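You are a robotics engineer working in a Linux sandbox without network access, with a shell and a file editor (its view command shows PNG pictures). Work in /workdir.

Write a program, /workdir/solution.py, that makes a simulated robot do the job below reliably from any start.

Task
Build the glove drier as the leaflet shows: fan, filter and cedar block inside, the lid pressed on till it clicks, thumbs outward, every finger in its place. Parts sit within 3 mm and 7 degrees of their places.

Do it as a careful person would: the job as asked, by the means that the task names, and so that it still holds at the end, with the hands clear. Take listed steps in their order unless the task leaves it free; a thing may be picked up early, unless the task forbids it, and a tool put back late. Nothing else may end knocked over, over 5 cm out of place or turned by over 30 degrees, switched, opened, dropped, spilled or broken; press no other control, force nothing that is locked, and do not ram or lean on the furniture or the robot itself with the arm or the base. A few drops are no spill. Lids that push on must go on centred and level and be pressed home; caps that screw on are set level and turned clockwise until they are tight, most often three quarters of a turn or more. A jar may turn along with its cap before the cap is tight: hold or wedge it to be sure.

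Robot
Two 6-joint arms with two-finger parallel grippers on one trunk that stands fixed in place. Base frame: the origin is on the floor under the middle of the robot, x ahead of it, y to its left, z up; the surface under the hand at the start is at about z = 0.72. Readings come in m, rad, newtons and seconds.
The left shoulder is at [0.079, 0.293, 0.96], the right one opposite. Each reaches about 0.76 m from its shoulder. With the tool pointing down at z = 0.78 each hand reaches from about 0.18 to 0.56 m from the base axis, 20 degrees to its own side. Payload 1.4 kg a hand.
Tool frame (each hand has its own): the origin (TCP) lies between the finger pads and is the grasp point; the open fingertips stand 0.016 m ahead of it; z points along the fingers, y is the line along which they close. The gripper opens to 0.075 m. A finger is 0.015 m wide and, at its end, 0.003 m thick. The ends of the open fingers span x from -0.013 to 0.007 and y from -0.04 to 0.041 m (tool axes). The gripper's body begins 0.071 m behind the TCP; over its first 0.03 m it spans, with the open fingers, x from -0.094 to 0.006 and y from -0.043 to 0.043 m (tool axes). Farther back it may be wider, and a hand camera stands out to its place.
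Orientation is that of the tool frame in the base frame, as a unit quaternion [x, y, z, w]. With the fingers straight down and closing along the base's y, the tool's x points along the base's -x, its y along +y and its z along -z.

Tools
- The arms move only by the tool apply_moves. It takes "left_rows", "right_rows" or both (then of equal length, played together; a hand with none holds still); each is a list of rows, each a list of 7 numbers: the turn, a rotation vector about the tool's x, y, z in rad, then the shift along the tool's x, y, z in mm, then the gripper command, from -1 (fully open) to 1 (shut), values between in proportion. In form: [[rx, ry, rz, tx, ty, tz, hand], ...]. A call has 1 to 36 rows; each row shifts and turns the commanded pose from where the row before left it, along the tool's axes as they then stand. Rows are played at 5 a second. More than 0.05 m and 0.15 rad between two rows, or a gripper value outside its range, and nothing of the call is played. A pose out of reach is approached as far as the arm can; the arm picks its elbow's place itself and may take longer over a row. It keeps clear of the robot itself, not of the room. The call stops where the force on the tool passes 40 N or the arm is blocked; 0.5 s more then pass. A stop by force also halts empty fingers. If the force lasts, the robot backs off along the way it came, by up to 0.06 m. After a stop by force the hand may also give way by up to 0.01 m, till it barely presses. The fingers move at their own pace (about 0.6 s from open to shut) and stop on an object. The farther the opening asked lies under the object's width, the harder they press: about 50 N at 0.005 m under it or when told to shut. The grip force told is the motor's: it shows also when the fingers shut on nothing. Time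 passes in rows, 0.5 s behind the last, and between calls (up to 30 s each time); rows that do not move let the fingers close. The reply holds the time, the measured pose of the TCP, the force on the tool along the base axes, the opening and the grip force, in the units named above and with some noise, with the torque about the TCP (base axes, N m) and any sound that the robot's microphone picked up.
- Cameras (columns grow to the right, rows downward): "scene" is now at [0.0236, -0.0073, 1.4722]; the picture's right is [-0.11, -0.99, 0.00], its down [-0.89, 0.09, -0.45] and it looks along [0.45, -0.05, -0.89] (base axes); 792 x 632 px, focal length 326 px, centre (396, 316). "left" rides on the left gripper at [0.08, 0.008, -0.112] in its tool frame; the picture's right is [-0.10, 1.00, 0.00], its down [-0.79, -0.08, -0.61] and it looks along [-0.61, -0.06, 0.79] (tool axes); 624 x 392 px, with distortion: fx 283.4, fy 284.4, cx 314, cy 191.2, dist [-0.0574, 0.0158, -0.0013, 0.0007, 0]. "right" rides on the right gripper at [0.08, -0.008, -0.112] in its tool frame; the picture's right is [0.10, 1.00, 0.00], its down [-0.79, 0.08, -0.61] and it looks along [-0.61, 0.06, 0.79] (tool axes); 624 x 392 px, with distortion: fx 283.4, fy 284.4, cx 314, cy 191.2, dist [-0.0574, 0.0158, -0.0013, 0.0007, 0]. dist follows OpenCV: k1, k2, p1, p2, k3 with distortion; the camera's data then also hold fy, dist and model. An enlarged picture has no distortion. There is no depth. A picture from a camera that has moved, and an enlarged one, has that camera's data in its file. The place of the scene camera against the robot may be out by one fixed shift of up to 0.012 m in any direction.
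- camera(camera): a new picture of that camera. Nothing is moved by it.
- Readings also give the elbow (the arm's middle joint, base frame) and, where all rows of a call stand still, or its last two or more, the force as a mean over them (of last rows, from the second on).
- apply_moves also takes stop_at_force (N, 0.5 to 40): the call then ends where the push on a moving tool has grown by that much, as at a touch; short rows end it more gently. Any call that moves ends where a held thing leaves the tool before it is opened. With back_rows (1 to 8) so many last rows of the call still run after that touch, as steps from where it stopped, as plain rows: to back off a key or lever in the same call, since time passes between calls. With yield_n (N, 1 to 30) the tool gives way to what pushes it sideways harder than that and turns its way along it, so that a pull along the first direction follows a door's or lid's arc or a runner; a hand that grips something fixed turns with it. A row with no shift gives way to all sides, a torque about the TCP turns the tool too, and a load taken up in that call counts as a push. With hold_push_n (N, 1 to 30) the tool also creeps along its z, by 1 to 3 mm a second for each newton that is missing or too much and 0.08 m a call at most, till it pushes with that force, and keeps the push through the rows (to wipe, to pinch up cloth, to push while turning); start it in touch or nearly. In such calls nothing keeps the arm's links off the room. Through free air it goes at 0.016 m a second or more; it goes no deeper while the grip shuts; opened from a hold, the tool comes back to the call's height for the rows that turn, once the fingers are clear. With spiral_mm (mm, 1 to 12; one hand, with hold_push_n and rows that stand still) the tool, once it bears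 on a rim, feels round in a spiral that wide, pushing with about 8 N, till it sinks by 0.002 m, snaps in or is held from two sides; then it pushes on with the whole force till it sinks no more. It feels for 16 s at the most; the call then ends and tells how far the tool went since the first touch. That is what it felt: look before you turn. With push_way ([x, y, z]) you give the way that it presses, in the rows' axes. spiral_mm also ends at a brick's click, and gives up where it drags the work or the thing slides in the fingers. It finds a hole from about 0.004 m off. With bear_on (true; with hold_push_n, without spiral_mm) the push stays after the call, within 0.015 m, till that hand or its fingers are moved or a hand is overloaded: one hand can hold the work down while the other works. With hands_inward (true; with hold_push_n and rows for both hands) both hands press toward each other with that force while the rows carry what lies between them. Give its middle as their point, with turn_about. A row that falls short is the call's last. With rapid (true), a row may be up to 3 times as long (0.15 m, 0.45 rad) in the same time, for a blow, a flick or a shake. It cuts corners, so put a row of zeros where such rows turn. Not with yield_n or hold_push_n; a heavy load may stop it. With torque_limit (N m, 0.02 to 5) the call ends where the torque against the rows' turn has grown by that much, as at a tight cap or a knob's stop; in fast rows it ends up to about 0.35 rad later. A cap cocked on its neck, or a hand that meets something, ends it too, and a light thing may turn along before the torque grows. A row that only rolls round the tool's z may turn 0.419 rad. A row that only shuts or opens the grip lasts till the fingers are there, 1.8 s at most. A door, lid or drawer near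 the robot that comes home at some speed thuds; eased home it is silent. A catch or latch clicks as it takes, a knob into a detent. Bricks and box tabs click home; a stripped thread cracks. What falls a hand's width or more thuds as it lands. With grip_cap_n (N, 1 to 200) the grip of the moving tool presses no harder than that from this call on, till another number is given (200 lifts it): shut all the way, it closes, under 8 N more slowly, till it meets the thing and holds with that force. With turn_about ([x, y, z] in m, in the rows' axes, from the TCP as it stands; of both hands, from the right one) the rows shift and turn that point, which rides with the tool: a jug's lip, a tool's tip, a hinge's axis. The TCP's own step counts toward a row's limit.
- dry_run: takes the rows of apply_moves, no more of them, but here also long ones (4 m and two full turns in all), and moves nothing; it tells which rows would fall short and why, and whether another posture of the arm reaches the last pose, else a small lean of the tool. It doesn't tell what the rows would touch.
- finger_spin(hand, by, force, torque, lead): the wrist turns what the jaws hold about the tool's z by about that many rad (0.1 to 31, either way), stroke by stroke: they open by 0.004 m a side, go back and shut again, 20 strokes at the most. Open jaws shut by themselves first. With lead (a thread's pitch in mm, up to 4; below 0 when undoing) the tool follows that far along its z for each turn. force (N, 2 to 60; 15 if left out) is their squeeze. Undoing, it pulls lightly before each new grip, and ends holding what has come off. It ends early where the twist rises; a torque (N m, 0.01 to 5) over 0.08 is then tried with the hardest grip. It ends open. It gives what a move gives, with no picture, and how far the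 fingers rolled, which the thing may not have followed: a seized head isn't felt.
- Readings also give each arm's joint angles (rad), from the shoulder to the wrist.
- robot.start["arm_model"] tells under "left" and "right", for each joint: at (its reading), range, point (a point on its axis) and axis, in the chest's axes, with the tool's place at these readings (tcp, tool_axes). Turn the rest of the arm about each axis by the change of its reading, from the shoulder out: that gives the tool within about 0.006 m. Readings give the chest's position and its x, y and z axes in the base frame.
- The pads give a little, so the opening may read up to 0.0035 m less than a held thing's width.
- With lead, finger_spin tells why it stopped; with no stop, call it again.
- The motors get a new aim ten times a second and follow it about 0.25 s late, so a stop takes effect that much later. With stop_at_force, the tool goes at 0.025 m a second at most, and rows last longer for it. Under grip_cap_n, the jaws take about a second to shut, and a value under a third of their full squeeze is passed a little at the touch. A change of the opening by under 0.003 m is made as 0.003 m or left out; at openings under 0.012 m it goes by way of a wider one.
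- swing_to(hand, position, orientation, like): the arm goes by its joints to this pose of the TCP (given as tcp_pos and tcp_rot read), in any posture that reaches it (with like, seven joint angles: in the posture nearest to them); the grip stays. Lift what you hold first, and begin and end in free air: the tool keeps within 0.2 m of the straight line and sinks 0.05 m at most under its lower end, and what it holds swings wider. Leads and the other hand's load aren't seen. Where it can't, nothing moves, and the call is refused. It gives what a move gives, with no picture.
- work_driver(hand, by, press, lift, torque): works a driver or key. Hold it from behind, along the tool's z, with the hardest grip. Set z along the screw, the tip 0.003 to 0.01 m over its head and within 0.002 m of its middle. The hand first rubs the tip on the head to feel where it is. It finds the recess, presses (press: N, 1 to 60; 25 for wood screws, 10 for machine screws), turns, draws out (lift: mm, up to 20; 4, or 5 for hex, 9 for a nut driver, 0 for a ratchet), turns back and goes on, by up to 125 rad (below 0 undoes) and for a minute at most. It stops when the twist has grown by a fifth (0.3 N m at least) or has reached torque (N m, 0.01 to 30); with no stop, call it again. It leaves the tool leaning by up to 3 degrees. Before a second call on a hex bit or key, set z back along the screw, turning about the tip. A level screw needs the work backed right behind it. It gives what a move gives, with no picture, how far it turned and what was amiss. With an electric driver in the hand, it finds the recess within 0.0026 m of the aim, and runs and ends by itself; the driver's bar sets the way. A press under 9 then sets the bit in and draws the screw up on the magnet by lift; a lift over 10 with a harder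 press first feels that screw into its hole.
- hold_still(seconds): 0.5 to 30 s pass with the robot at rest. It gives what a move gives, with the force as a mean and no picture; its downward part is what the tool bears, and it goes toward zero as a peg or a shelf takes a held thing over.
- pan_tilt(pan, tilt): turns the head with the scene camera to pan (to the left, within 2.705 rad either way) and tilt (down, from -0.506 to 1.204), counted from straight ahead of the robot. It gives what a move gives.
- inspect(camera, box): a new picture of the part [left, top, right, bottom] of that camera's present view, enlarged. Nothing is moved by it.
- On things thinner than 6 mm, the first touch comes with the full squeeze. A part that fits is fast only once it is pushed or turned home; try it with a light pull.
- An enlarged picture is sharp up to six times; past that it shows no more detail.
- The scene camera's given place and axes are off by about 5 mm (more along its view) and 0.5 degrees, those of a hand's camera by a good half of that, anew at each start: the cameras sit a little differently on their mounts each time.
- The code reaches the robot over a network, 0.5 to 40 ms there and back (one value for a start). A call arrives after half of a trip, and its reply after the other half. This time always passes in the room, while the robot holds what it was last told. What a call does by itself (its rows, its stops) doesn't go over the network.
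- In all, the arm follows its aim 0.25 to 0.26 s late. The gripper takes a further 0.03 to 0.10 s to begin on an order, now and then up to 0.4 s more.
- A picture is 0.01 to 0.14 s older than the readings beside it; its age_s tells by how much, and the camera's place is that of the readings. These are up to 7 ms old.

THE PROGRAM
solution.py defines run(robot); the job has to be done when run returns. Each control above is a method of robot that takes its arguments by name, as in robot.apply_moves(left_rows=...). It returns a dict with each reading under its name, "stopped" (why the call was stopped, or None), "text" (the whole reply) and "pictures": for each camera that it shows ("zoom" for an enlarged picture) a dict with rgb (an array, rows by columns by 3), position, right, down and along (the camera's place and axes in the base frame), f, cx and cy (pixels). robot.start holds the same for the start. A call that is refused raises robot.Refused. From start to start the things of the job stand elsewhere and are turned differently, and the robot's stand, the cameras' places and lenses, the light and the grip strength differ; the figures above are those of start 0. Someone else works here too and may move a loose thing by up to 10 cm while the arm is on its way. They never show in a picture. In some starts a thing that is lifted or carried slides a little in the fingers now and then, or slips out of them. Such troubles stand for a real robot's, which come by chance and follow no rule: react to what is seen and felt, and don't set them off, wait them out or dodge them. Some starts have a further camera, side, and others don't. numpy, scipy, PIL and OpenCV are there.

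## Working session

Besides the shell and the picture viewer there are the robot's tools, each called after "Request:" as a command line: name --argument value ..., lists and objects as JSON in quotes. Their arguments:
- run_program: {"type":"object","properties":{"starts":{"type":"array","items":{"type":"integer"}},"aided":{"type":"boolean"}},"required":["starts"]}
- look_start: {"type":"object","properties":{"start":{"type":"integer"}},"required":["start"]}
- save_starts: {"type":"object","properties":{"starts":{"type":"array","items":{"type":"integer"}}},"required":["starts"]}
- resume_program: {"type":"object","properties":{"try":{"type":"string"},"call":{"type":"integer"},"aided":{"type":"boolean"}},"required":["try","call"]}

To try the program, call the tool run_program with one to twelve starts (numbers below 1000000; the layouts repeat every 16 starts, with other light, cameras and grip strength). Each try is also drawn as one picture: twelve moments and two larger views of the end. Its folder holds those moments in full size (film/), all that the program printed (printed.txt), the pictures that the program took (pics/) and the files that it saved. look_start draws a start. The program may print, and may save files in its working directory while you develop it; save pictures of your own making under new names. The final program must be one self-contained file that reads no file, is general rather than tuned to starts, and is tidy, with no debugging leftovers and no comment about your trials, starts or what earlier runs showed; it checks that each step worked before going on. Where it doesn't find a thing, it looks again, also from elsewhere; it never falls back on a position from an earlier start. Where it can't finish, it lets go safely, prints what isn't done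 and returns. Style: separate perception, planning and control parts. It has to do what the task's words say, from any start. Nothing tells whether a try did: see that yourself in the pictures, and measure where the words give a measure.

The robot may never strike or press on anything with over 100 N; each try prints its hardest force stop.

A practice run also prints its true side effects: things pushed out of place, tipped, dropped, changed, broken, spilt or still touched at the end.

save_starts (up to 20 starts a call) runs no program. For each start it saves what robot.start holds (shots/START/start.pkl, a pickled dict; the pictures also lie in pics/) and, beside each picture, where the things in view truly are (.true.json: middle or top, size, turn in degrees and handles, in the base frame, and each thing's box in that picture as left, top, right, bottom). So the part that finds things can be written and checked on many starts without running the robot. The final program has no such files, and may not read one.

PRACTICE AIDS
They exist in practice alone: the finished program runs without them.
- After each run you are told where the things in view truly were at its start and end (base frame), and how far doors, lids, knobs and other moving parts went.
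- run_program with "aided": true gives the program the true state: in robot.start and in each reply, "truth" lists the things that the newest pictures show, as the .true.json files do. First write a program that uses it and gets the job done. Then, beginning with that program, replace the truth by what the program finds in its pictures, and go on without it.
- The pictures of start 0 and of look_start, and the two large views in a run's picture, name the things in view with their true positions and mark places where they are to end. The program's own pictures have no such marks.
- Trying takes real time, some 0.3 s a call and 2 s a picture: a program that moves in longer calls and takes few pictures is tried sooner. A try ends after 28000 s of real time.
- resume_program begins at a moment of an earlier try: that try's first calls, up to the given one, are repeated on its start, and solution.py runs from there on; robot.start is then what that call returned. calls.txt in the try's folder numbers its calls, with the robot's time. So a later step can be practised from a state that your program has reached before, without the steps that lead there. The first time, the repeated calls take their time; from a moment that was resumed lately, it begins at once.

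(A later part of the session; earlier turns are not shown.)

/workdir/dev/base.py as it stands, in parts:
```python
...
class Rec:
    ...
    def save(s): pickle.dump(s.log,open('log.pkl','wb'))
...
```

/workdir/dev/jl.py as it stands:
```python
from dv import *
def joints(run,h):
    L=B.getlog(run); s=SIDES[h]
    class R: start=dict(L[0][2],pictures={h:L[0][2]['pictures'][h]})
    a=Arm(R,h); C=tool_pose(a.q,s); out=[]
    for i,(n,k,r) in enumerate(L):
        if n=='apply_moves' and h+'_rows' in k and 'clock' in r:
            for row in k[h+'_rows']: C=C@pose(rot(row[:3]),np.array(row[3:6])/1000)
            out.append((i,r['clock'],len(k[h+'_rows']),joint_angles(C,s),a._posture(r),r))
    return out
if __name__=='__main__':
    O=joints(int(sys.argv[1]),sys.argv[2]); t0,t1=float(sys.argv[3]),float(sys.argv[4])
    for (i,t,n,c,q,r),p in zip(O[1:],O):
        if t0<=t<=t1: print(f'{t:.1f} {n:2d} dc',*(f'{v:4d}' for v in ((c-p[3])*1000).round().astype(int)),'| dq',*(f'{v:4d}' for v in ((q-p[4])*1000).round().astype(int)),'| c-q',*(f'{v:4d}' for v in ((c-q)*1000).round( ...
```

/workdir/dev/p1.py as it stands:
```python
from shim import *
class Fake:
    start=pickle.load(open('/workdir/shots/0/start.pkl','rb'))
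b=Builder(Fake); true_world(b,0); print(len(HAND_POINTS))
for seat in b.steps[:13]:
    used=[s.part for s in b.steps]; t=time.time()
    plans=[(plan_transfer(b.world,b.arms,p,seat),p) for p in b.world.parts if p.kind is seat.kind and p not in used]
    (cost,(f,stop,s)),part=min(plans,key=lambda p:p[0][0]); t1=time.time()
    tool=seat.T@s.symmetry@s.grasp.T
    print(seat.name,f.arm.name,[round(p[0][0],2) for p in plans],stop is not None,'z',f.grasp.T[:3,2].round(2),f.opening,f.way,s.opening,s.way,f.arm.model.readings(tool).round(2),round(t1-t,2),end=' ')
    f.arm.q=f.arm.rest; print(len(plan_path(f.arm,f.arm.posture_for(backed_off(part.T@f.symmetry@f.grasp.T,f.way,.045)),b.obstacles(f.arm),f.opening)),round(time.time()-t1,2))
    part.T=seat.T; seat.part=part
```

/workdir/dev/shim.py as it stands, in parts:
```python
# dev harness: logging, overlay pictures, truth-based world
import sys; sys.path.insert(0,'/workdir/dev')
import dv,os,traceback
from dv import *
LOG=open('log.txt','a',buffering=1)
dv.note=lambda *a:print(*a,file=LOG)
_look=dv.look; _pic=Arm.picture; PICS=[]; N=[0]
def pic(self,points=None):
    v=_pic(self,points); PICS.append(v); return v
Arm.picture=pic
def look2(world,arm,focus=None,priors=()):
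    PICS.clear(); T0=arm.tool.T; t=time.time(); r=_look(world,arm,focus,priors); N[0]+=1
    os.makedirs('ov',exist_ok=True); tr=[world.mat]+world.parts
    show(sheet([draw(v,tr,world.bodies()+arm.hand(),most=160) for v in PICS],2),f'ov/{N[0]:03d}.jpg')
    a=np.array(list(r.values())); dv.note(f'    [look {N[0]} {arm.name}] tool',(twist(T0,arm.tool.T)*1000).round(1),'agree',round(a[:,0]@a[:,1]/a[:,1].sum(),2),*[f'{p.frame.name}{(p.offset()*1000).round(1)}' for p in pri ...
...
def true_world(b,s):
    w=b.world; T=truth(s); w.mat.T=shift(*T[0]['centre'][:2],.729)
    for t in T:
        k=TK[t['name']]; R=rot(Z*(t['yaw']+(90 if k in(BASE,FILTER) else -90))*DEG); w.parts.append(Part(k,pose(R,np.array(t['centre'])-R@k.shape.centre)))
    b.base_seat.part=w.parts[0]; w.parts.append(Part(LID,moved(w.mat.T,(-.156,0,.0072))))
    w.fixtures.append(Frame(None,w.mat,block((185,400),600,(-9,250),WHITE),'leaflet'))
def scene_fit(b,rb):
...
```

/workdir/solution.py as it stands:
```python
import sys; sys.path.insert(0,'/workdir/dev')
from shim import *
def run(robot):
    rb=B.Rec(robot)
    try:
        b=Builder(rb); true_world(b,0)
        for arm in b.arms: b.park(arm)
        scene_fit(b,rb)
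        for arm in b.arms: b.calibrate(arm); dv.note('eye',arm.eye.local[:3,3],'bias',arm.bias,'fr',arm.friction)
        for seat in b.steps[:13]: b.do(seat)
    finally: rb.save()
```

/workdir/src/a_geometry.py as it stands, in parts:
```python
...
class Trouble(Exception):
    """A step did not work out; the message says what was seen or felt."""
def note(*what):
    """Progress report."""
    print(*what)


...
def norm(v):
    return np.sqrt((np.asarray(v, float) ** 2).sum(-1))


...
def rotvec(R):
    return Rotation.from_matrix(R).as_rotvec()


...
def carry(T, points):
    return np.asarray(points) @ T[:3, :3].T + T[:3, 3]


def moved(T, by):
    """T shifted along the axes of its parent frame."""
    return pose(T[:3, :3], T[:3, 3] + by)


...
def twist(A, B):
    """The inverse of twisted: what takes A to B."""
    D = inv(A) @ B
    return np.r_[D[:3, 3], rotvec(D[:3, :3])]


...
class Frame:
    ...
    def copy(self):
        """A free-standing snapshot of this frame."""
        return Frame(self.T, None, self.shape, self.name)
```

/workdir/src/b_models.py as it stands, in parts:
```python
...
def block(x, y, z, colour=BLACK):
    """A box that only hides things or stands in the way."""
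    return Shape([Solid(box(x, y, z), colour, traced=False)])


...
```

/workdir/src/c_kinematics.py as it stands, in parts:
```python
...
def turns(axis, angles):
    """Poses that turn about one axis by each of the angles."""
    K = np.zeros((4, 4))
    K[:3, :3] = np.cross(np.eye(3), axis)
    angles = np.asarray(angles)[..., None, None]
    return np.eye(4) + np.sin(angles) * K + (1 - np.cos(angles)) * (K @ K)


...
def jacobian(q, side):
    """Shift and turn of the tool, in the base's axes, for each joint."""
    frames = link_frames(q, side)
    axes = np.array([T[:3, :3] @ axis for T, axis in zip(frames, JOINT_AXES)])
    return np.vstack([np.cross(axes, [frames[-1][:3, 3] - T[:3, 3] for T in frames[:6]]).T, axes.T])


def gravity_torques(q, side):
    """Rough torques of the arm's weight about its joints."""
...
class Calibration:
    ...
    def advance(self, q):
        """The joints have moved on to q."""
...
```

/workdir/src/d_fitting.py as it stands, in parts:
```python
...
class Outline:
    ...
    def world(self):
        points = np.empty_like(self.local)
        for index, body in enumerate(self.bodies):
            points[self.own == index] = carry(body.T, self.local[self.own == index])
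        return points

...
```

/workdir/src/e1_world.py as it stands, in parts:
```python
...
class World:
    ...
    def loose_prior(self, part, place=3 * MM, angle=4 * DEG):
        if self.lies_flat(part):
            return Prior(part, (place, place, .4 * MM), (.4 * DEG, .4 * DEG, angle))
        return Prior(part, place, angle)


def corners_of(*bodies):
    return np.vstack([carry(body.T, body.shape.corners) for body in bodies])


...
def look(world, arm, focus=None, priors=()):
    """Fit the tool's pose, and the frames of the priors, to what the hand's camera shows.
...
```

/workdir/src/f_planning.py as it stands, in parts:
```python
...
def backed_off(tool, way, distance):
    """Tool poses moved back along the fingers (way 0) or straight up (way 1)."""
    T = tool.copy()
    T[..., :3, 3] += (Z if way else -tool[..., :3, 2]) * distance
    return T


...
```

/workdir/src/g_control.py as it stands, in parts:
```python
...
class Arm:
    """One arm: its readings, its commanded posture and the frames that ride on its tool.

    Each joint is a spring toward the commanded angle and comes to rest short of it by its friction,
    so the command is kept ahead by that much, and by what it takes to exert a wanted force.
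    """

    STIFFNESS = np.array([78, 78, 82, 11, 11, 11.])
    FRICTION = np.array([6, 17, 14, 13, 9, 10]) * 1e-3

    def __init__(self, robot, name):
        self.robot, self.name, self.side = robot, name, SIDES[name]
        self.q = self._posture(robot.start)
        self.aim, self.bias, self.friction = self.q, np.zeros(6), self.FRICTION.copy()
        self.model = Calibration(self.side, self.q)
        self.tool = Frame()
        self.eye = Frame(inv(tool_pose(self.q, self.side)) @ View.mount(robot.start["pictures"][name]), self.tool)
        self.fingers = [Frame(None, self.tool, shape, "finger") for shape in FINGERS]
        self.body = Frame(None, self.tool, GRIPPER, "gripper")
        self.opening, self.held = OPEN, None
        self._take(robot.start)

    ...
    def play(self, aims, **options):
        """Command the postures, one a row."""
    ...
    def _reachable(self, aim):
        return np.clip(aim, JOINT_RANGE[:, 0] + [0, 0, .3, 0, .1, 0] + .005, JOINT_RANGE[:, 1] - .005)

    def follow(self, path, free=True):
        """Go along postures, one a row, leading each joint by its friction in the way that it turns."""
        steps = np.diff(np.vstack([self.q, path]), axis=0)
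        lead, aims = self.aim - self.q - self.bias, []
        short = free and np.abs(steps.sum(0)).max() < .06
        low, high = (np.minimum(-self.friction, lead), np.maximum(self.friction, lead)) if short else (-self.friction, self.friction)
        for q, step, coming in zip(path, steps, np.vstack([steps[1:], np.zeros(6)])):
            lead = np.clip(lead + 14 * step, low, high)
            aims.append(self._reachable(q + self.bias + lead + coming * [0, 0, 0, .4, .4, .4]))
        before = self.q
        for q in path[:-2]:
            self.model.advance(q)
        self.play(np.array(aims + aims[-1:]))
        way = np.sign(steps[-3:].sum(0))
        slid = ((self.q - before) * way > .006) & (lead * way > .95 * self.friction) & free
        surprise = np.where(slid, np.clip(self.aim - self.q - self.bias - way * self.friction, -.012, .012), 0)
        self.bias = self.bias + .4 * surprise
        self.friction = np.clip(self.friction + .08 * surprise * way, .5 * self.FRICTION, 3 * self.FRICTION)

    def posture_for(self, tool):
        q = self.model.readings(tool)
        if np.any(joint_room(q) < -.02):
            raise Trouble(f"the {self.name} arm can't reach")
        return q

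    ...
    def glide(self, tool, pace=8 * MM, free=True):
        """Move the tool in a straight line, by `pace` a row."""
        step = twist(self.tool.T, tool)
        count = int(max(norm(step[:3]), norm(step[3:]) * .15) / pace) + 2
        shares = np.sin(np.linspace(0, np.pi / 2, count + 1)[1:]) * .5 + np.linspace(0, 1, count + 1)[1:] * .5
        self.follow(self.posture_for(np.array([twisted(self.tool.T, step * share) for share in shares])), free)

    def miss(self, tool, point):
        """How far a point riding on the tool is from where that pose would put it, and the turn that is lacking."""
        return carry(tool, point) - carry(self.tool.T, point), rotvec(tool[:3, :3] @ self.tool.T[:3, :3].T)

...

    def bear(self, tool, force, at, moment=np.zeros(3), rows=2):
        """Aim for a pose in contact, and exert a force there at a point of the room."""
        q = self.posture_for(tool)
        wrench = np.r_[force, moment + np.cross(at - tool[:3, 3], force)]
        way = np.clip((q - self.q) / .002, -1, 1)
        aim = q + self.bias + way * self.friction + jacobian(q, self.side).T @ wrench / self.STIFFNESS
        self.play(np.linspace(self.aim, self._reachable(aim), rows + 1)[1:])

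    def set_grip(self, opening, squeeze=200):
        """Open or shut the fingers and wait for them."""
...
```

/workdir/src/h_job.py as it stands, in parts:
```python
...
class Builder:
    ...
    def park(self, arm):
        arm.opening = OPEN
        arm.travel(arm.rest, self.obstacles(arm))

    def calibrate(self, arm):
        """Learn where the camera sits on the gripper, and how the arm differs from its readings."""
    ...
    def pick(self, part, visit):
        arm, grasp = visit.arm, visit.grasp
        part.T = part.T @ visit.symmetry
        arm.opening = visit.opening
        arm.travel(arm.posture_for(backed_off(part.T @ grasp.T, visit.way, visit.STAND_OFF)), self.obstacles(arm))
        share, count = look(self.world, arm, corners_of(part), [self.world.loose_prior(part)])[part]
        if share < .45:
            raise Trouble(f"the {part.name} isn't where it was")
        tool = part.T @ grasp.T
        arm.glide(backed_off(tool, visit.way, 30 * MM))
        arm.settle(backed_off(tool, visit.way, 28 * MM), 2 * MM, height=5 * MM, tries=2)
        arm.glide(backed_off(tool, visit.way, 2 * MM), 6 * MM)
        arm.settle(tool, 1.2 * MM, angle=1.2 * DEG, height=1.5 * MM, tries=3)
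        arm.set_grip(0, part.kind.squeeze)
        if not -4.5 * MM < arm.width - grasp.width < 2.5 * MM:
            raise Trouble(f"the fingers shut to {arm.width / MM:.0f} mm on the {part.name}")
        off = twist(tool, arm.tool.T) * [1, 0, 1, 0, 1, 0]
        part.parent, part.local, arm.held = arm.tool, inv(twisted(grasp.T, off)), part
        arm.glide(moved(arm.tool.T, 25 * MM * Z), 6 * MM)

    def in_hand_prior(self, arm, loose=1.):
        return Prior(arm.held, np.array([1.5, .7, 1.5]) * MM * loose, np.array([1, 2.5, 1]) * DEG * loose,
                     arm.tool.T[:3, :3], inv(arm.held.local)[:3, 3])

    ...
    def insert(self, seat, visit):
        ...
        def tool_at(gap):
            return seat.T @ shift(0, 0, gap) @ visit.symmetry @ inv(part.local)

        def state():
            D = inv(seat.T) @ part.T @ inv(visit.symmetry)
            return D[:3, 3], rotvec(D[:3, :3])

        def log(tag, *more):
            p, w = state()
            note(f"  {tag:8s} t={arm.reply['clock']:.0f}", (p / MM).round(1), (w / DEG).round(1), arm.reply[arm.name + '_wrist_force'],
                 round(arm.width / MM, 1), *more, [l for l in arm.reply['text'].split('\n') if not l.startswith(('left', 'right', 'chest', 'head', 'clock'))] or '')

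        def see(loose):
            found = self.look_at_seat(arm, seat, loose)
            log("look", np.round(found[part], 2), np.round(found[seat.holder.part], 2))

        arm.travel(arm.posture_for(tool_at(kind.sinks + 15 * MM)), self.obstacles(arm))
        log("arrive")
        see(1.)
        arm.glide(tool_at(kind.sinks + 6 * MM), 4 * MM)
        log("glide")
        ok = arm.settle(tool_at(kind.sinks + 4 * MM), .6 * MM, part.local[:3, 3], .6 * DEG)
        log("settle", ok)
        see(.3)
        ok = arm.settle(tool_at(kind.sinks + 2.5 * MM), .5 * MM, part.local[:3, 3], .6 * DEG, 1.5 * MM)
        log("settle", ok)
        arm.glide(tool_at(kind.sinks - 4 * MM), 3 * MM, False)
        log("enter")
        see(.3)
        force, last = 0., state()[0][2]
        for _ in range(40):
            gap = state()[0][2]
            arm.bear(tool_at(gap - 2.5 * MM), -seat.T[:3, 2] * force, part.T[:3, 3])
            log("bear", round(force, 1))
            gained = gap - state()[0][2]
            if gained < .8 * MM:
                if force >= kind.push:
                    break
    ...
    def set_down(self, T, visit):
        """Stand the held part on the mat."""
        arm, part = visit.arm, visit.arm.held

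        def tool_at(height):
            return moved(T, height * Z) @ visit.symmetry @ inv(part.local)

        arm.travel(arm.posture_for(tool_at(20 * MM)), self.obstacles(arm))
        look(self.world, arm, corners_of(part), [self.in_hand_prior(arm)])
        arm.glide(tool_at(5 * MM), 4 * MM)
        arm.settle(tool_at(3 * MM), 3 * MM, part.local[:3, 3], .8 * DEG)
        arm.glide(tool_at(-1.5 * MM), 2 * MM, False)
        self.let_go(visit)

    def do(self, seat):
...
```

View /tmp/a.png

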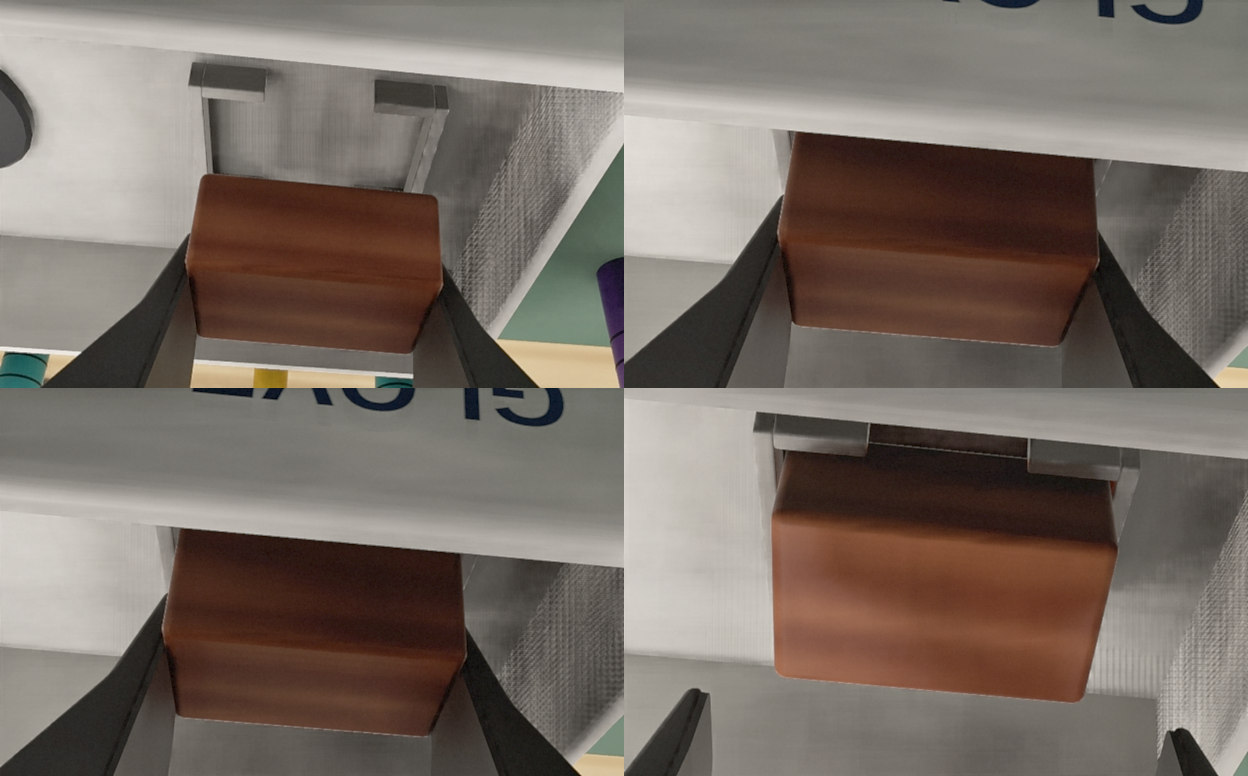

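```bash
cd /workdir && python - <<'E'
import re
s=open('src/g_control.py').read()
s=s.replace('''    FRICTION = np.array([6, 17, 14, 13, 9, 10]) * 1e-3
''','''    FRICTION = np.array([6, 5, 9, 10.5, 9, 10]) * 1e-3
    FRICTION_PER_NM = np.array([0, 2.6, 1, 5, 5, 0]) * 1e-3
    SHOULDER = 1
''')
s=s.replace("self.aim, self.bias, self.friction = self.q, np.zeros(6), self.FRICTION.copy()","self.aim, self.bias, self.roughness = self.q, np.zeros(6), np.ones(6)")
a=s.index("    def follow(self"); b=s.index("    def posture_for")
s=s[:a]+'''    def friction(self, q, torques=0.):
        """How far each joint's command has to lead it, while it exerts these torques."""
        load = np.abs(torques - gravity_torques(q, self.side))
        return self.roughness * (self.FRICTION + self.FRICTION_PER_NM * load)

    @property
    def lead(self):
        return self.aim - self.q - self.bias

    def follow(self, path, free=True):
        """Go along postures, one a row, leading each joint by its friction in the way that it turns."""
        steps = np.diff(np.vstack([self.q, path]), axis=0)
        lead, aims, before = self.lead, [], self.q
        for q, step, coming, friction in zip(path, steps, np.vstack([steps[1:], np.zeros(6)]), self.friction(path)):
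            lead = np.clip(lead + 14 * step, -friction, friction)
            aims.append(self._reachable(q + self.bias + lead + coming * [0, 0, 0, .4, .4, .4]))
        for q in path[:-2]:
            self.model.advance(q)
        self.play(np.array(aims + aims[-1:]))
        way = np.sign(steps[-3:].sum(0))
        slid = ((self.q - before) * way > .01) & (lead * way > .95 * friction) & free
        surprise = np.where(slid, np.clip(self.lead - way * friction, -.01, .01), 0)
        self.bias = self.bias + .15 * surprise
        self.roughness = np.clip(self.roughness + .08 * surprise * way / friction, .4, 3)

    def nudge(self, step):
        """Turn joints by a little each. The others are left slack; one that is stuck is urged on harder."""
        way = np.sign(step)
        lead = np.maximum(np.abs(step) + .85 * self.friction(self.q), self.lead * way + .002)
        self.play(self._reachable(self.q + self.bias + way * lead)[None])

'''+s[b:]
a=s.index("    def miss(self"); b=s.index("    def bear(")
s=s[:a]+'''    def _motions(self, point):
        """Shift of a point that rides on the tool, and the tool's turn, for each joint."""
        J = jacobian(self.q, self.side)
        J[:3] += np.cross(J[3:].T, self.tool.T[:3, :3] @ point).T
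        return J

    def settle(self, tool, point, within, angle, above=0., height=1.5 * MM, tries=8):
        """Stand so that `lower` by `above` brings a point riding on the tool to where that pose would put it.

        The wrist's joints make the finer steps, so the others are moved only where they have to be.
        """
        for attempt in range(tries + 1):
            J = self._motions(point)
            slant = J[:, self.SHOULDER] / J[2, self.SHOULDER]
            miss = np.r_[carry(tool, point) - carry(self.tool.T, point), rotvec(tool[:3, :3] @ self.tool.T[:3, :3].T)]
            weigh = np.eye(6)
            weigh[:2, 2] = -slant[:2]
            weigh /= np.r_[within, within, height, angle, angle, angle][:, None]
            miss, J = weigh @ (miss + slant * above), weigh @ J
            if max(norm(miss[:2]), *np.abs(miss[2:])) < 1 or attempt == tries:
                return attempt < tries
            stress = np.array([3, 3, 1, 1, 1, 1.])[:, None]
            for joints in ([3, 4, 5], [1, 3, 4, 5], [0, 3, 4, 5], [0, 1, 3, 4, 5], list(range(6))):
                step = np.zeros(6)
                step[joints] = np.linalg.lstsq(J[:, joints] * stress, miss * stress[:, 0], rcond=1e-3)[0]
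                if np.abs(miss - J @ step).max() < .85:
                    break
            self.nudge(step * (np.abs(J * step).max(0) > .45))

    def lower(self, by, rows=3):
        """Sink by the shoulder joint alone, so that the way is exact however unevenly the joint slides."""
        step = np.zeros(6)
        step[self.SHOULDER] = -by / jacobian(self.q, self.side)[2, self.SHOULDER]
        start = self.q + self.bias + np.sign(step) * self.friction(self.q)
        self.play(self._reachable(np.linspace(start, start + step, rows + 1)[1:]))

'''+s[b:]
s=s.replace('''        wrench = np.r_[force, moment + np.cross(at - tool[:3, 3], force)]
        way = np.clip((q - self.q) / .002, -1, 1)
        aim = q + self.bias + way * self.friction + jacobian(q, self.side).T @ wrench / self.STIFFNESS
''','''        torques = jacobian(q, self.side).T @ np.r_[force, moment + np.cross(at - tool[:3, 3], force)]
        way = np.clip((q - self.q) / .002, -1, 1)
        aim = q + self.bias + way * self.friction(q, torques) + torques / self.STIFFNESS
''')
open('src/g_control.py','w').write(s)

s=open('src/h_job.py').read()
s=s.replace('''        arm.glide(backed_off(tool, visit.way, 30 * MM))
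        arm.settle(backed_off(tool, visit.way, 28 * MM), 2 * MM, height=5 * MM, tries=2)
        arm.glide(backed_off(tool, visit.way, 2 * MM), 6 * MM)
        arm.settle(tool, 1.2 * MM, angle=1.2 * DEG, height=1.5 * MM, tries=3)
        arm.set_grip(0, part.kind.squeeze)
''','''        arm.glide(backed_off(tool, visit.way, 28 * MM))
        arm.settle(backed_off(tool, visit.way, 28 * MM), np.zeros(3), 2 * MM, 2 * DEG, height=5 * MM, tries=3)
        arm.glide(backed_off(tool, visit.way, 1 * MM), 6 * MM)
        ok = arm.settle(tool, np.zeros(3), 1.2 * MM, 1.2 * DEG)
        look(self.world, arm, corners_of(part), [self.world.loose_prior(part, 1 * MM, 1 * DEG)])
        note("  at grasp", ok, (twist(part.T @ grasp.T, arm.tool.T) * 1000).round(1))
        tool = part.T @ grasp.T
        arm.set_grip(0, part.kind.squeeze)
        note("  shut", round(arm.width * 1000, 1), (twist(tool, arm.tool.T) * 1000).round(1))
''')
s=s.replace('''        arm.glide(moved(arm.tool.T, 25 * MM * Z), 6 * MM)
''','''        look(self.world, arm, corners_of(part), [self.in_hand_prior(arm)])
        arm.glide(moved(arm.tool.T, 25 * MM * Z), 6 * MM)
        look(self.world, arm, corners_of(part), [self.in_hand_prior(arm)])
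''')
a=s.index("        arm.glide(tool_at(kind.sinks + 6 * MM), 4 * MM)"); b=s.index("        force, last = 0.")
s=s[:a]+'''        arm.glide(tool_at(kind.sinks + 4 * MM), 4 * MM)
        log("glide")
        for attempt in range(8):
            t0 = len(arm.robot.log)
            ok = arm.settle(tool_at(kind.sinks), part.local[:3, 3], 1 * MM, .8 * DEG, 3.5 * MM)
            see(.3)
            ok = arm.settle(tool_at(kind.sinks), part.local[:3, 3], .35 * MM, .8 * DEG, 3.5 * MM, 2 * MM, 14)
            log("settle", ok, len(arm.robot.log) - t0 - 2)
            arm.lower(state()[0][2] - kind.sinks + 5 * MM)
            log("lower", (arm.lead * 1000).round())
            see(.3)
            if state()[0][2] < kind.sinks - 2 * MM:
                break
            arm.lower(-4 * MM)
        else:
            raise Trouble("can't enter")
'''+s[b:]
s=s.replace("arm.settle(tool_at(3 * MM), 3 * MM, part.local[:3, 3], .8 * DEG)","arm.settle(tool_at(3 * MM), part.local[:3, 3], 3 * MM, .8 * DEG)")
open('src/h_job.py','w').write(s)

s=open('dev/shim.py').read()
s+='''
def checkpoint(b,rb,tag):
    "pickle the builder, to resume from this call"
    import io
    class P(pickle.Pickler):
        def persistent_id(s,o):
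            if o is rb: return 'robot'
            if isinstance(o,(Kind,Shape)):
                for k,v in vars(dv).items():
                    if v is o: return 'g:'+k
                    if isinstance(v,Kind) and v.shape is o: return 's:'+k
    with open(f'ck_{tag}.pkl','wb') as f: P(f).dump((b,rb.first))
    dv.note('CHECKPOINT',tag,'call',rb.offset+len(rb.log)-1)
def restore(rb,path,call):
    class U(pickle.Unpickler):
        def persistent_load(s,p): return rb if p=='robot' else getattr(dv,p[2:]) if p[0]=='g' else getattr(dv,p[2:]).shape
    b,rb.first=U(open(path,'rb')).load(); rb.start=rb.first; rb.offset=call
    for p in b.world.parts: p.shape=p.kind.shape
    return b
def recorder(robot):
    rb=B.Rec(robot); rb.first=robot.start; rb.offset=0; return rb
'''
s=s.replace("block((185,400),600,(-9,250),WHITE)","block((215,400),(-200,240),(-9,250),WHITE)")
open('dev/shim.py','w').write(s)
open('solution.py','w').write('''import sys; sys.path.insert(0,'/workdir/dev')
from shim import *
def run(robot):
    rb=recorder(robot)
    try:
        b=Builder(rb); true_world(b,0)
        for arm in b.arms: b.park(arm)
        scene_fit(b,rb)
        for arm in b.arms: b.calibrate(arm); dv.note('eye',arm.eye.local[:3,3],'bias',arm.bias,'fr',arm.roughness)
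        for k,seat in enumerate(b.steps[:13]): checkpoint(b,rb,k); b.do(seat)
    except Exception: dv.note(traceback.format_exc())
    finally: rb.save()
''')
E
mkdir -p /tmp/w && cd /tmp/w && python /workdir/dev/p1.py 2>&1 | tail -20
```

```text
1171
cedar block right [np.float64(2.9)] False z [ 0.5   0.   -0.87] 0.068 0 0.068 0 [0.82 1.16 0.92 0.68 1.94 0.74] 0.52 14 0.01
filter right [np.float64(0.05)] False z [ 0.13  0.   -0.99] 0.026000000000000002 0 0.026000000000000002 0 [0.47 1.   1.2  0.83 1.63 0.47] 0.03 13 0.01
fan left [np.float64(0.43)] False z [-0.13  0.   -0.99] 0.07400000000000001 0 0.07400000000000001 0 [-0.6   1.22  0.78  1.06  1.47 -0.86] 1.31 18 0.01
lid left [np.float64(0.08)] False z [-0.11 -0.07 -0.99] 0.046 0 0.046 0 [-0.59  1.16  0.75  1.18  1.45 -1.11] 0.03 29 0.02
left wrist tube right [np.float64(2.51), np.float64(1.36)] False z [ 0.   -0.5  -0.87] 0.048 0 0.048 0 [ 0.67  1.06  0.92  0.82  1.17 -0.83] 0.45 23 0.11
right wrist tube left [np.float64(5.18)] True z [ 0.   -0.13 -0.99] 0.034999999999999996 0 0.048 0 [-0.64  1.11  0.84  1.12  1.68 -2.22] 1.85 11 0.01
left palm left [np.float64(0.2), np.float64(2.11)] False z [ 0.   -0.26 -0.97] 0.046 0 0.046 0 [-0.51  0.8   1.12  1.09  1.8   1.05] 0.05 14 0.03
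right palm right [np.float64(1.05)] False z [ 0.   -0.13 -0.99] 0.046 0 0.046 0 [ 0.55  0.88  0.98  1.21  1.46 -1.02] 0.02 21 0.01
left thumb left [np.float64(0.67)] False z [ 0.  0. -1.] 0.036000000000000004 0 0.036000000000000004 0 [-0.28  0.69  1.26  1.18  1.57 -1.59] 1.38 11 0.01
left little finger right [np.float64(inf), np.float64(3.66)] False z [-0.5   0.   -0.87] 0.033 0 0.033 0 [0.46 0.93 0.89 1.2  1.06 1.8 ] 4.41 18 0.02
left ring finger left [np.float64(1.07), np.float64(5.88), np.float64(1.07)] False z [-0.38  0.   -0.92] 0.034 0 0.034 0 [-0.49  0.74  1.01  1.2   1.92  1.05] 3.06 21 0.01
left index finger left [np.float64(5.55), np.float64(0.59)] False z [-0.38  0.   -0.92] 0.034 0 0.034 0 [-0.42  0.53  1.37  0.87  1.71  0.34] 0.68 17 0.02
left middle finger left [np.float64(1.48), np.float64(3.59)] False z [-0.5   0.   -0.87] 0.034 0 0.034 0 [-0.4   0.63  1.17  1.12  2.05  1.12] 1.1 23 0.01
```

Request:
run_program --starts '[0]'

```text
start 0: the program ran to its end; ended at 180 s after 204 calls; force stops 0; side effects: gd cedar is still touched; picture: runs/011_start0/film.png
truly, at the start (base frame, m): glove drier base middle [0.47, 0.0, 0.752], turned -90.0 degrees; fan wheel middle [0.417, 0.377, 0.741], turned 118.0 degrees; air filter middle [0.407, -0.45, 0.743], turned -176.0 degrees; cedar block middle [0.262, -0.438, 0.741], turned -174.0 degrees; wrist tube middle [0.248, 0.256, 0.758], turned 47.0 degrees; drier palm middle [0.303, 0.202, 0.768], turned 180.0 degrees; little finger tube middle [0.615, 0.081, 0.745], turned -97.0 degrees; medium finger tube middle [0.33, 0.286, 0.761], turned 118.0 degrees; long finger tube middle [0.525, 0.195, 0.766], turned -90.0 degrees; medium finger tube middle [0.589, -0.013, 0.752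], turned 60.0 degrees; thumb tube middle [0.302, 0.339, 0.753], turned 152.0 degrees; wrist tube middle [0.254, -0.376, 0.758], turned 45.0 degrees; drier palm middle [0.392, -0.288, 0.768], turned 68.0 degrees; little finger tube middle [0.422, -0.165, 0.754], turned 26.0 degrees; medium finger tube middle [0.575, 0.128, 0.761], turned -97.0 degrees; long finger tube middle [0.525, -0.395, 0.766], turned -90.0 degrees
truly, at the end (base frame, m): glove drier base middle [0.47, 0.0, 0.752], turned -90.0 degrees; fan wheel middle [0.417, 0.377, 0.741], turned 118.0 degrees; air filter middle [0.407, -0.45, 0.743], turned -176.0 degrees; cedar block middle [0.469, 0.087, 0.762], turned -90.0 degrees; wrist tube middle [0.248, 0.256, 0.758], turned 47.0 degrees; drier palm middle [0.303, 0.202, 0.768], turned 180.0 degrees; little finger tube middle [0.615, 0.081, 0.745], turned -97.0 degrees; medium finger tube middle [0.33, 0.286, 0.761], turned 118.0 degrees; long finger tube middle [0.525, 0.195, 0.766], turned -90.0 degrees; medium finger tube middle [0.589, -0.013, 0.752], turned 60.0 degrees; thumb tube middle [0.302, 0.339, 0.753], turned 152.0 degrees; wrist tube middle [0.254, -0.376, 0.758], turned 45.0 degrees; drier palm middle [0.392, -0.288, 0.768], turned 68.0 degrees; little finger tube middle [0.422, -0.165, 0.754], turned 26.0 degrees; medium finger tube middle [0.575, 0.128, 0.761], turned -97.0 degrees; long finger tube middle [0.525, -0.395, 0.766], turned -90.0 degrees
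```

```bash
cd /workdir && cut -c1-200 runs/011_start0/log.txt | tail -n +9; cd dev; python jl.py 11 right 78 100
```

```text
    [look 8 right] tool [ 0.7 -1.3 -0.7 -0.9 -6.3  2.2] agree 0.86 0.8s
eye [ 0.0807 -0.0061 -0.1145] bias [-0.0006 -0.0009 -0.0012 -0.0003 -0.0003 -0.0003] fr [0.8948 0.9675 1.0229 0.9635 1.1699 1.0138]
CHECKPOINT 0 call 40
cedar block right cost 2.62  grasp z [ 0.38  0.   -0.92] y [0. 1. 0.] 0.068 0 0.068 0
    [look 9 right] tool [ 0.3  2.3  1.3 -3.3  6.7  0.5] agree 0.76 cedar block[-0.  -0.7 -0.7 -7.1  1.9 -3.5] 1.0s
    [look 10 right] tool [-0.   0.3  0.6 -3.3  1.8 -1. ] agree 0.73 cedar block[ 0.3 -0.1 -0.   3.2 -2.8  0.3] 1.0s
  at grasp True [-1.   0.6  0.1 -6.4 -7.8  3. ]
  shut 49.0 [-1.1  0.5  0.2 -6.  -7.9  4.1]
    [look 11 right] tool [ 0.1  0.1  0.  -0.6  0.4 -0.8] agree 0.71 cedar block[ 0.2  0.1 -0.4  1.8 -1.1 -4.6] 0.9s
    [look 12 right] tool [-0.8  0.2 -0.  -0.9 -0.3  0.8] agree 0.74 cedar block[ -0.4  -0.1   0.7   3.4 -11.5   1.8] 0.9s
  arrive   t=76 [-6.8 -3.5  9.8] [-1.1  1.  -0.3] [-4.2, -5.2, 0.1] 49.0 
    [look 13 right] tool [ 0.4 -0.3 -0.4  1.1  7.9 -1.3] agree 0.76 cedar block[-0.1  0.   0.3 -0.   2.9 -2.2] 1.1s
  look     t=76 [-7.7 -3.3  9.8] [-1.2  1.7 -0. ] [-4.2, -5.2, 0.1] 49.0 [  0.68 280.  ] [  0.78 222.  ] 
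  glide    t=78 [-2.9  0.7  9.5] [-0.3  0.4 -0.1] [5.2, 5.3, -1.4] 49.0 
    [look 14 right] tool [-0.2 -0.6  0.2  0.7  0.5 -0. ] agree 0.75 cedar block[-0.   0.   0.1  0.1 -0.9 -0.1] 1.0s
  look     t=83 [ 1.8  1.4 12.2] [-0.2 -0.7 -0.3] [1.3, 1.6, -0.6] 49.0 [  0.64 280.  ] [  0.8 298. ] 
  settle   t=86 [0.6 0.6 9.6] [-0.3 -0.5 -0.2] [1.9, 2.5, -0.8] 49.0 True 9 
  lower    t=87 [-0.  -0.2  5.9] [-0.4 -0.4 -0.2] [-2.5, -3.0, 4.3] 49.0 [-0. 47. -9.  9. -0. -1.] 
    [look 15 right] tool [-0.6  0.4 -0.8 -1.4 -1.2 -1.3] agree 0.77 cedar block[ 0.   0.  -0.  -0.3 -0.3  0.3] 1.3s
  look     t=87 [0.3 0.3 7. ] [-0.4 -0.5  0. ] [-2.5, -3.0, 4.3] 49.0 [  0.72 264.  ] [  0.79 266.  ] 
    [look 16 right] tool [ 0.1  0.1  0.2 -0.4  1.3 -1.2] agree 0.76 cedar block[-0.1 -0.   0.  -0.5  0.  -0.1] 1.1s
  look     t=94 [ 0.4  1.7 12.2] [ 0.5 -0.8  0.1] [0.7, 0.6, -0.5] 49.0 [  0.65 280.  ] [  0.81 293.  ] 
  settle   t=100 [ 0.7  0.9 10.6] [ 0.2 -0.8 -0. ] [3.0, 4.1, -1.2] 49.0 True 13 
  lower    t=101 [1.  1.4 6.2] [ 0.2 -0.8 -0. ] [-2.3, -1.9, 4.2] 49.0 [-0. 40. -1. 10.  2. -0.] 
    [look 17 right] tool [-0.9 -0.5 -0.3 -0.1 -1.3  0.9] agree 0.76 cedar block[-0.   0.  -0.1 -0.9  1.1  0.1] 1.4s
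  look     t=101 [1.8 1.1 6.8] [ 0.3 -0.8  0. ] [-2.3, -1.9, 4.2] 49.0 [  0.67 278.  ] [  0.79 264.  ] 
    [look 18 right] tool [-0.1 -0.2 -0.2 -0.1  1.4 -0.2] agree 0.74 cedar block[ 0.  -0.  -0.1 -0.2  1.3 -0.2] 1.4s
  look     t=104 [ 1.2  0.4 13.1] [ 0.2 -0.5 -0.1] [-0.3, -0.9, -1.2] 49.0 [  0.63 280.  ] [  0.78 295.  ] 
  settle   t=114 [ 0.7  0.7 10.8] [-0.5  0.2 -0.1] [0.5, 0.2, 0.6] 49.0 True 14 
  lower    t=115 [0.6 0.5 6.5] [-0.6  0.3 -0.2] [1.7, 1.6, 5.8] 49.0 [-1. 41.  5.  3. -0. -2.] 
    [look 19 right] tool [ 0.1 -0.2 -0.3 -0.2 -0.1 -0.4] agree 0.76 cedar block[-0.  -0.  -0.1 -1.3  2.7  0.9] 1.6s
  look     t=115 [-0.   0.   6.8] [-0.5  0.5 -0. ] [1.7, 1.6, 5.8] 49.0 [  0.71 276.  ] [  0.79 269.  ] 
    [look 20 right] tool [ 0.3 -0.1  0.4 -0.7  1.  -0.2] agree 0.74 cedar block[ 0.   0.  -0.  -0.1 -1.2 -0.5] 1.2s
  look     t=117 [ 0.5  0.5 11.8] [-0.2  0.1 -0. ] [4.7, 4.2, -0.7] 49.0 [  0.61 280.  ] [  0.78 288.  ] 
  settle   t=119 [0.4 0.7 9.9] [-0.1  0.  -0. ] [-0.5, -1.4, -1.5] 49.0 True 2 
  lower    t=120 [-0.6 -0.   6.5] [-0.3  0.3 -0. ] [-1.5, -0.7, 3.9] 49.0 [ 0. 39. -1.  2.  2.  0.] 
    [look 21 right] tool [-0.1 -0.3 -0.2  0.9  0.2 -0.5] agree 0.78 cedar block[-0.1 -0.  -0.  -1.1  7.4  0.6] 1.3s
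  look     t=120 [-0.5 -0.3  6.8] [-0.3  0.7  0.1] [-1.5, -0.7, 3.9] 49.0 [  0.76 280.  ] [  0.79 265.  ] 
    [look 22 right] tool [-1.3  0.2 -0.9 -2.3 -0.9  0.7] agree 0.75 cedar block[-0.1 -0.  -0.1  0.5 -0.7 -1.1] 1.3s
  look     t=128 [ 0.8  0.9 14. ] [ 0.3 -0.2  0.1] [-1.8, -3.7, -0.1] 49.0 [  0.62 282.  ] [  0.8 294. ] 
  settle   t=135 [0.2 0.4 9.8] [ 0.2 -0.1  0.1] [2.4, 3.0, -1.2] 49.0 True 17 
  lower    t=136 [-0.4 -0.7  7.7] [-0. -0.  0.] [-4.1, -4.0, 3.1] 49.0 [-1. 45. -8.  6. -2. -0.] 
    [look 23 right] tool [ 0.4  0.1  0.4  0.8 -0.  -1.2] agree 0.77 cedar block[-0.1  0.  -0.   0.4  2.7 -0.3] 1.5s
  look     t=136 [-0.7 -0.4  7.2] [-0.1  0.1  0.2] [-4.1, -4.0, 3.1] 49.0 [  0.69 280.  ] [  0.78 263.  ] 
    [look 24 right] tool [ 0.6 -0.4  1.2  1.4  2.1 -0.3] agree 0.78 cedar block[ 0.   0.  -0.   0.4 -4.2 -0.6] 1.4s
  look     t=144 [-0.9 -0.6  7.3] [-0.  -0.3  0.1] [3.0, 2.8, -1.3] 49.0 [  0.74 280.  ] [  0.77 262.  ] 
  settle   t=154 [ 0.8  1.  11.8] [ 0.6 -0.9  0.1] [1.1, 1.2, 0.3] 49.0 True 20 
  lower    t=155 [-1.1 -1.   5.7] [ 0.1 -0.4  0.1] [-4.8, -5.3, 4.7] 49.0 [ 0. 41.  1. -2. -0. -0.] 
    [look 25 right] tool [-0.3  0.4 -1.2 -0.2 -0.4 -0.8] agree 0.78 cedar block[ 0.1  0.  -0.1  0.5 -2.7 -0.3] 1.5s
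  look     t=155 [-1.2 -0.6  7.1] [ 0.1 -0.6  0.1] [-4.8, -5.3, 4.7] 49.0 [  0.76 278.  ] [  0.74 256.  ] 
    [look 26 right] tool [ 0.3  0.1 -0.  -1.8  1.6 -0.8] agree 0.75 cedar block[-0.   0.   0.1  0.2 -2.4 -0.7] 1.4s
  look     t=163 [ 0.2  1.3 10.7] [ 0.1 -0.5  0.1] [-0.8, -2.4, -2.5] 49.0 [  0.66 278.  ] [  0.77 279.  ] 
  settle   t=168 [ 0.6  0.7 10.2] [-0.3 -0.6  0. ] [-0.7, -0.5, 0.6] 49.0 True 13 
  lower    t=169 [-0.2 -0.2  6.9] [-0.5 -0.4  0. ] [-0.7, -0.6, 5.9] 49.0 [-0. 44. -1.  2.  0.  0.] 
    [look 27 right] tool [-0.2 -0.7 -0.2  1.9 -0.5  0.2] agree 0.77 cedar block[-0.  -0.  -0.1 -0.2  6.   0.1] 1.7s
  look     t=169 [-0.5 -1.1  7.3] [-0.6 -0.   0.1] [-0.7, -0.6, 5.9] 49.0 [  0.72 280.  ] [  0.78 261.  ] 
    [look 28 right] tool [-0.3  0.4 -0.1 -1.3 -0.6  0.2] agree 0.75 cedar block[-0.   0.   0.1 -0.2 -2.3  0.1] 1.8s
  look     t=171 [ 2.2  1.4 10.6] [ 0.1 -0.8 -0.1] [2.0, 2.8, 0.1] 49.0 [  0.62 276.  ] [  0.79 286.  ] 
  settle   t=177 [ 0.6  0.4 10.5] [ 0.1 -0.7 -0. ] [4.5, 5.7, -1.0] 49.0 True 8 
  lower    t=178 [-1.2 -1.6  6.9] [-0.2 -0.4 -0. ] [-3.8, -3.5, 2.7] 49.0 [  0.  45. -12.   4.  -0.   0.] 
    [look 29 right] tool [-0.1  0.2 -0.1 -0.1  0.4 -0.2] agree 0.75 cedar block[-0.  -0.  -0.2  0.1  4.9  0.5] 1.7s
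  look     t=178 [-1.6 -1.6  7.2] [-0.2 -0.1  0.1] [-3.8, -3.5, 2.7] 49.0 [  0.71 276.  ] [  0.73 246.  ] 
Traceback (most recent call last):
  File "solution.py", line 10, in run
    for k,seat in enumerate(b.steps[:13]): checkpoint(b,rb,k); b.do(seat)
                                                               ~~~~^^^^^^
  File "/workdir/src/h_job.py", line 173, in do
    self.insert(seat, second)
    ~~~~~~~~~~~^^^^^^^^^^^^^^
  File "/workdir/src/h_job.py", line 116, in insert
    raise Trouble("can't enter")
dv.Trouble: can't enter

78.2  4 dc   -9  -77   54  -60   24  -19 | dq   -3  -10   18  -38    7    0 | c-q   -4  -48   24  -24   11  -14
79.1  1 dc    4   -2  -25   -2   13   16 | dq    1  -17    3  -19    7    0 | c-q    0  -32   -3   -7   17    2
79.9  1 dc    1   73    3   26    2    0 | dq    0   11    4    0    3    0 | c-q    0   30   -4   19   16    2
80.6  1 dc    0    2    4    2  -15    0 | dq    1   15   -7   16    2    1 | c-q    0   17    7    5   -1    1
81.6  1 dc    1  -60   -7  -21    2    1 | dq   -2   -3   -6   -4    0   -1 | c-q    3  -40    6  -13    1    3
82.4  1 dc   -2   -2   -6   12    0   -1 | dq    0   -8    3   -3    0    0 | c-q    1  -34   -3    2    1    2
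83.2  1 dc    0   31    3   12    0    0 | dq    0    2   -1    3   -1    0 | c-q    1   -5    0   11    2    2
84.3  1 dc    0    2   -1    2  -13  -13 | dq    1    0    3   -1    0    0 | c-q   -1   -3   -3   14  -11  -11
85.0  1 dc    1    0    3    2   -2   -2 | dq    0   -1    2    8   -2   -5 | c-q    1   -2   -2    8  -11   -8
85.8  1 dc    0   -1    2  -27   -2   10 | dq    1    3    5  -14   -1    0 | c-q    0   -6   -5   -6  -12    2
86.9  3 dc    1   52    5    5   13    0 | dq    0    3    9   -9    0    1 | c-q    0   44  -10    8    1    1
88.5  3 dc    0  -91    9   -9    0    1 | dq   -1  -15   17   -9    0    0 | c-q    2  -32  -17    8    1    2
89.3  1 dc   -1   -8   17   -9    0    0 | dq    1    1   -3    1    1    0 | c-q    0  -41    3   -2    1    2
90.1  1 dc    1   -2   -3    1    1    0 | dq    0   -2  -18    8    0    0 | c-q    1  -40   18  -10    1    2
90.8  1 dc    0   74  -18   28    0    0 | dq    1    0   28   -7   -2    0 | c-q    0   33  -28   26    3    2
91.7  1 dc    1  -75   28  -45   -2    0 | dq   -2   -2    2   -5    1    0 | c-q    2  -40   -2  -14    0    2
92.4  1 dc   -2   -2    2   -2    1    0 | dq   -1   -1    1   -2    0    0 | c-q    2  -40   -1  -14    2    2
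93.4  1 dc   -1   -2    1   13    0    0 | dq    0  -14   11   -8    0    0 | c-q    1  -29  -12    7    1    2
94.1  1 dc   -7   26   11   -8  -24    0 | dq    0    2    1   -2   -7    0 | c-q   -6   -4   -1    1  -15    2
95.2  1 dc    7   35    1   -2   31    0 | dq    0   11   -3    2    0    2 | c-q    0   19    3   -3   16    0
96.1  1 dc    0  -59   -3    2    2    2 | dq    0    4  -13    6    4   -2 | c-q    0  -44   13   -7   13    4
97.0  1 dc    0   -2  -13   22    2   -2 | dq    1  -10    1    2    2    1 | c-q    0  -36   -1   13   14    1
97.7  1 dc    1   33    1    2  -12    1 | dq    0    4   13   11   -2   -1 | c-q    1   -7  -13    4    3    3
98.5  1 dc    0  -30   13  -33   -2   -1 | dq    1   -3    1  -13    1    0 | c-q    0  -35   -2  -16    0    2
99.5  1 dc    1   -4    1   -3    1    0 | dq    0    0   -8   -2    0    0 | c-q    1  -39    8  -17    1    2
```

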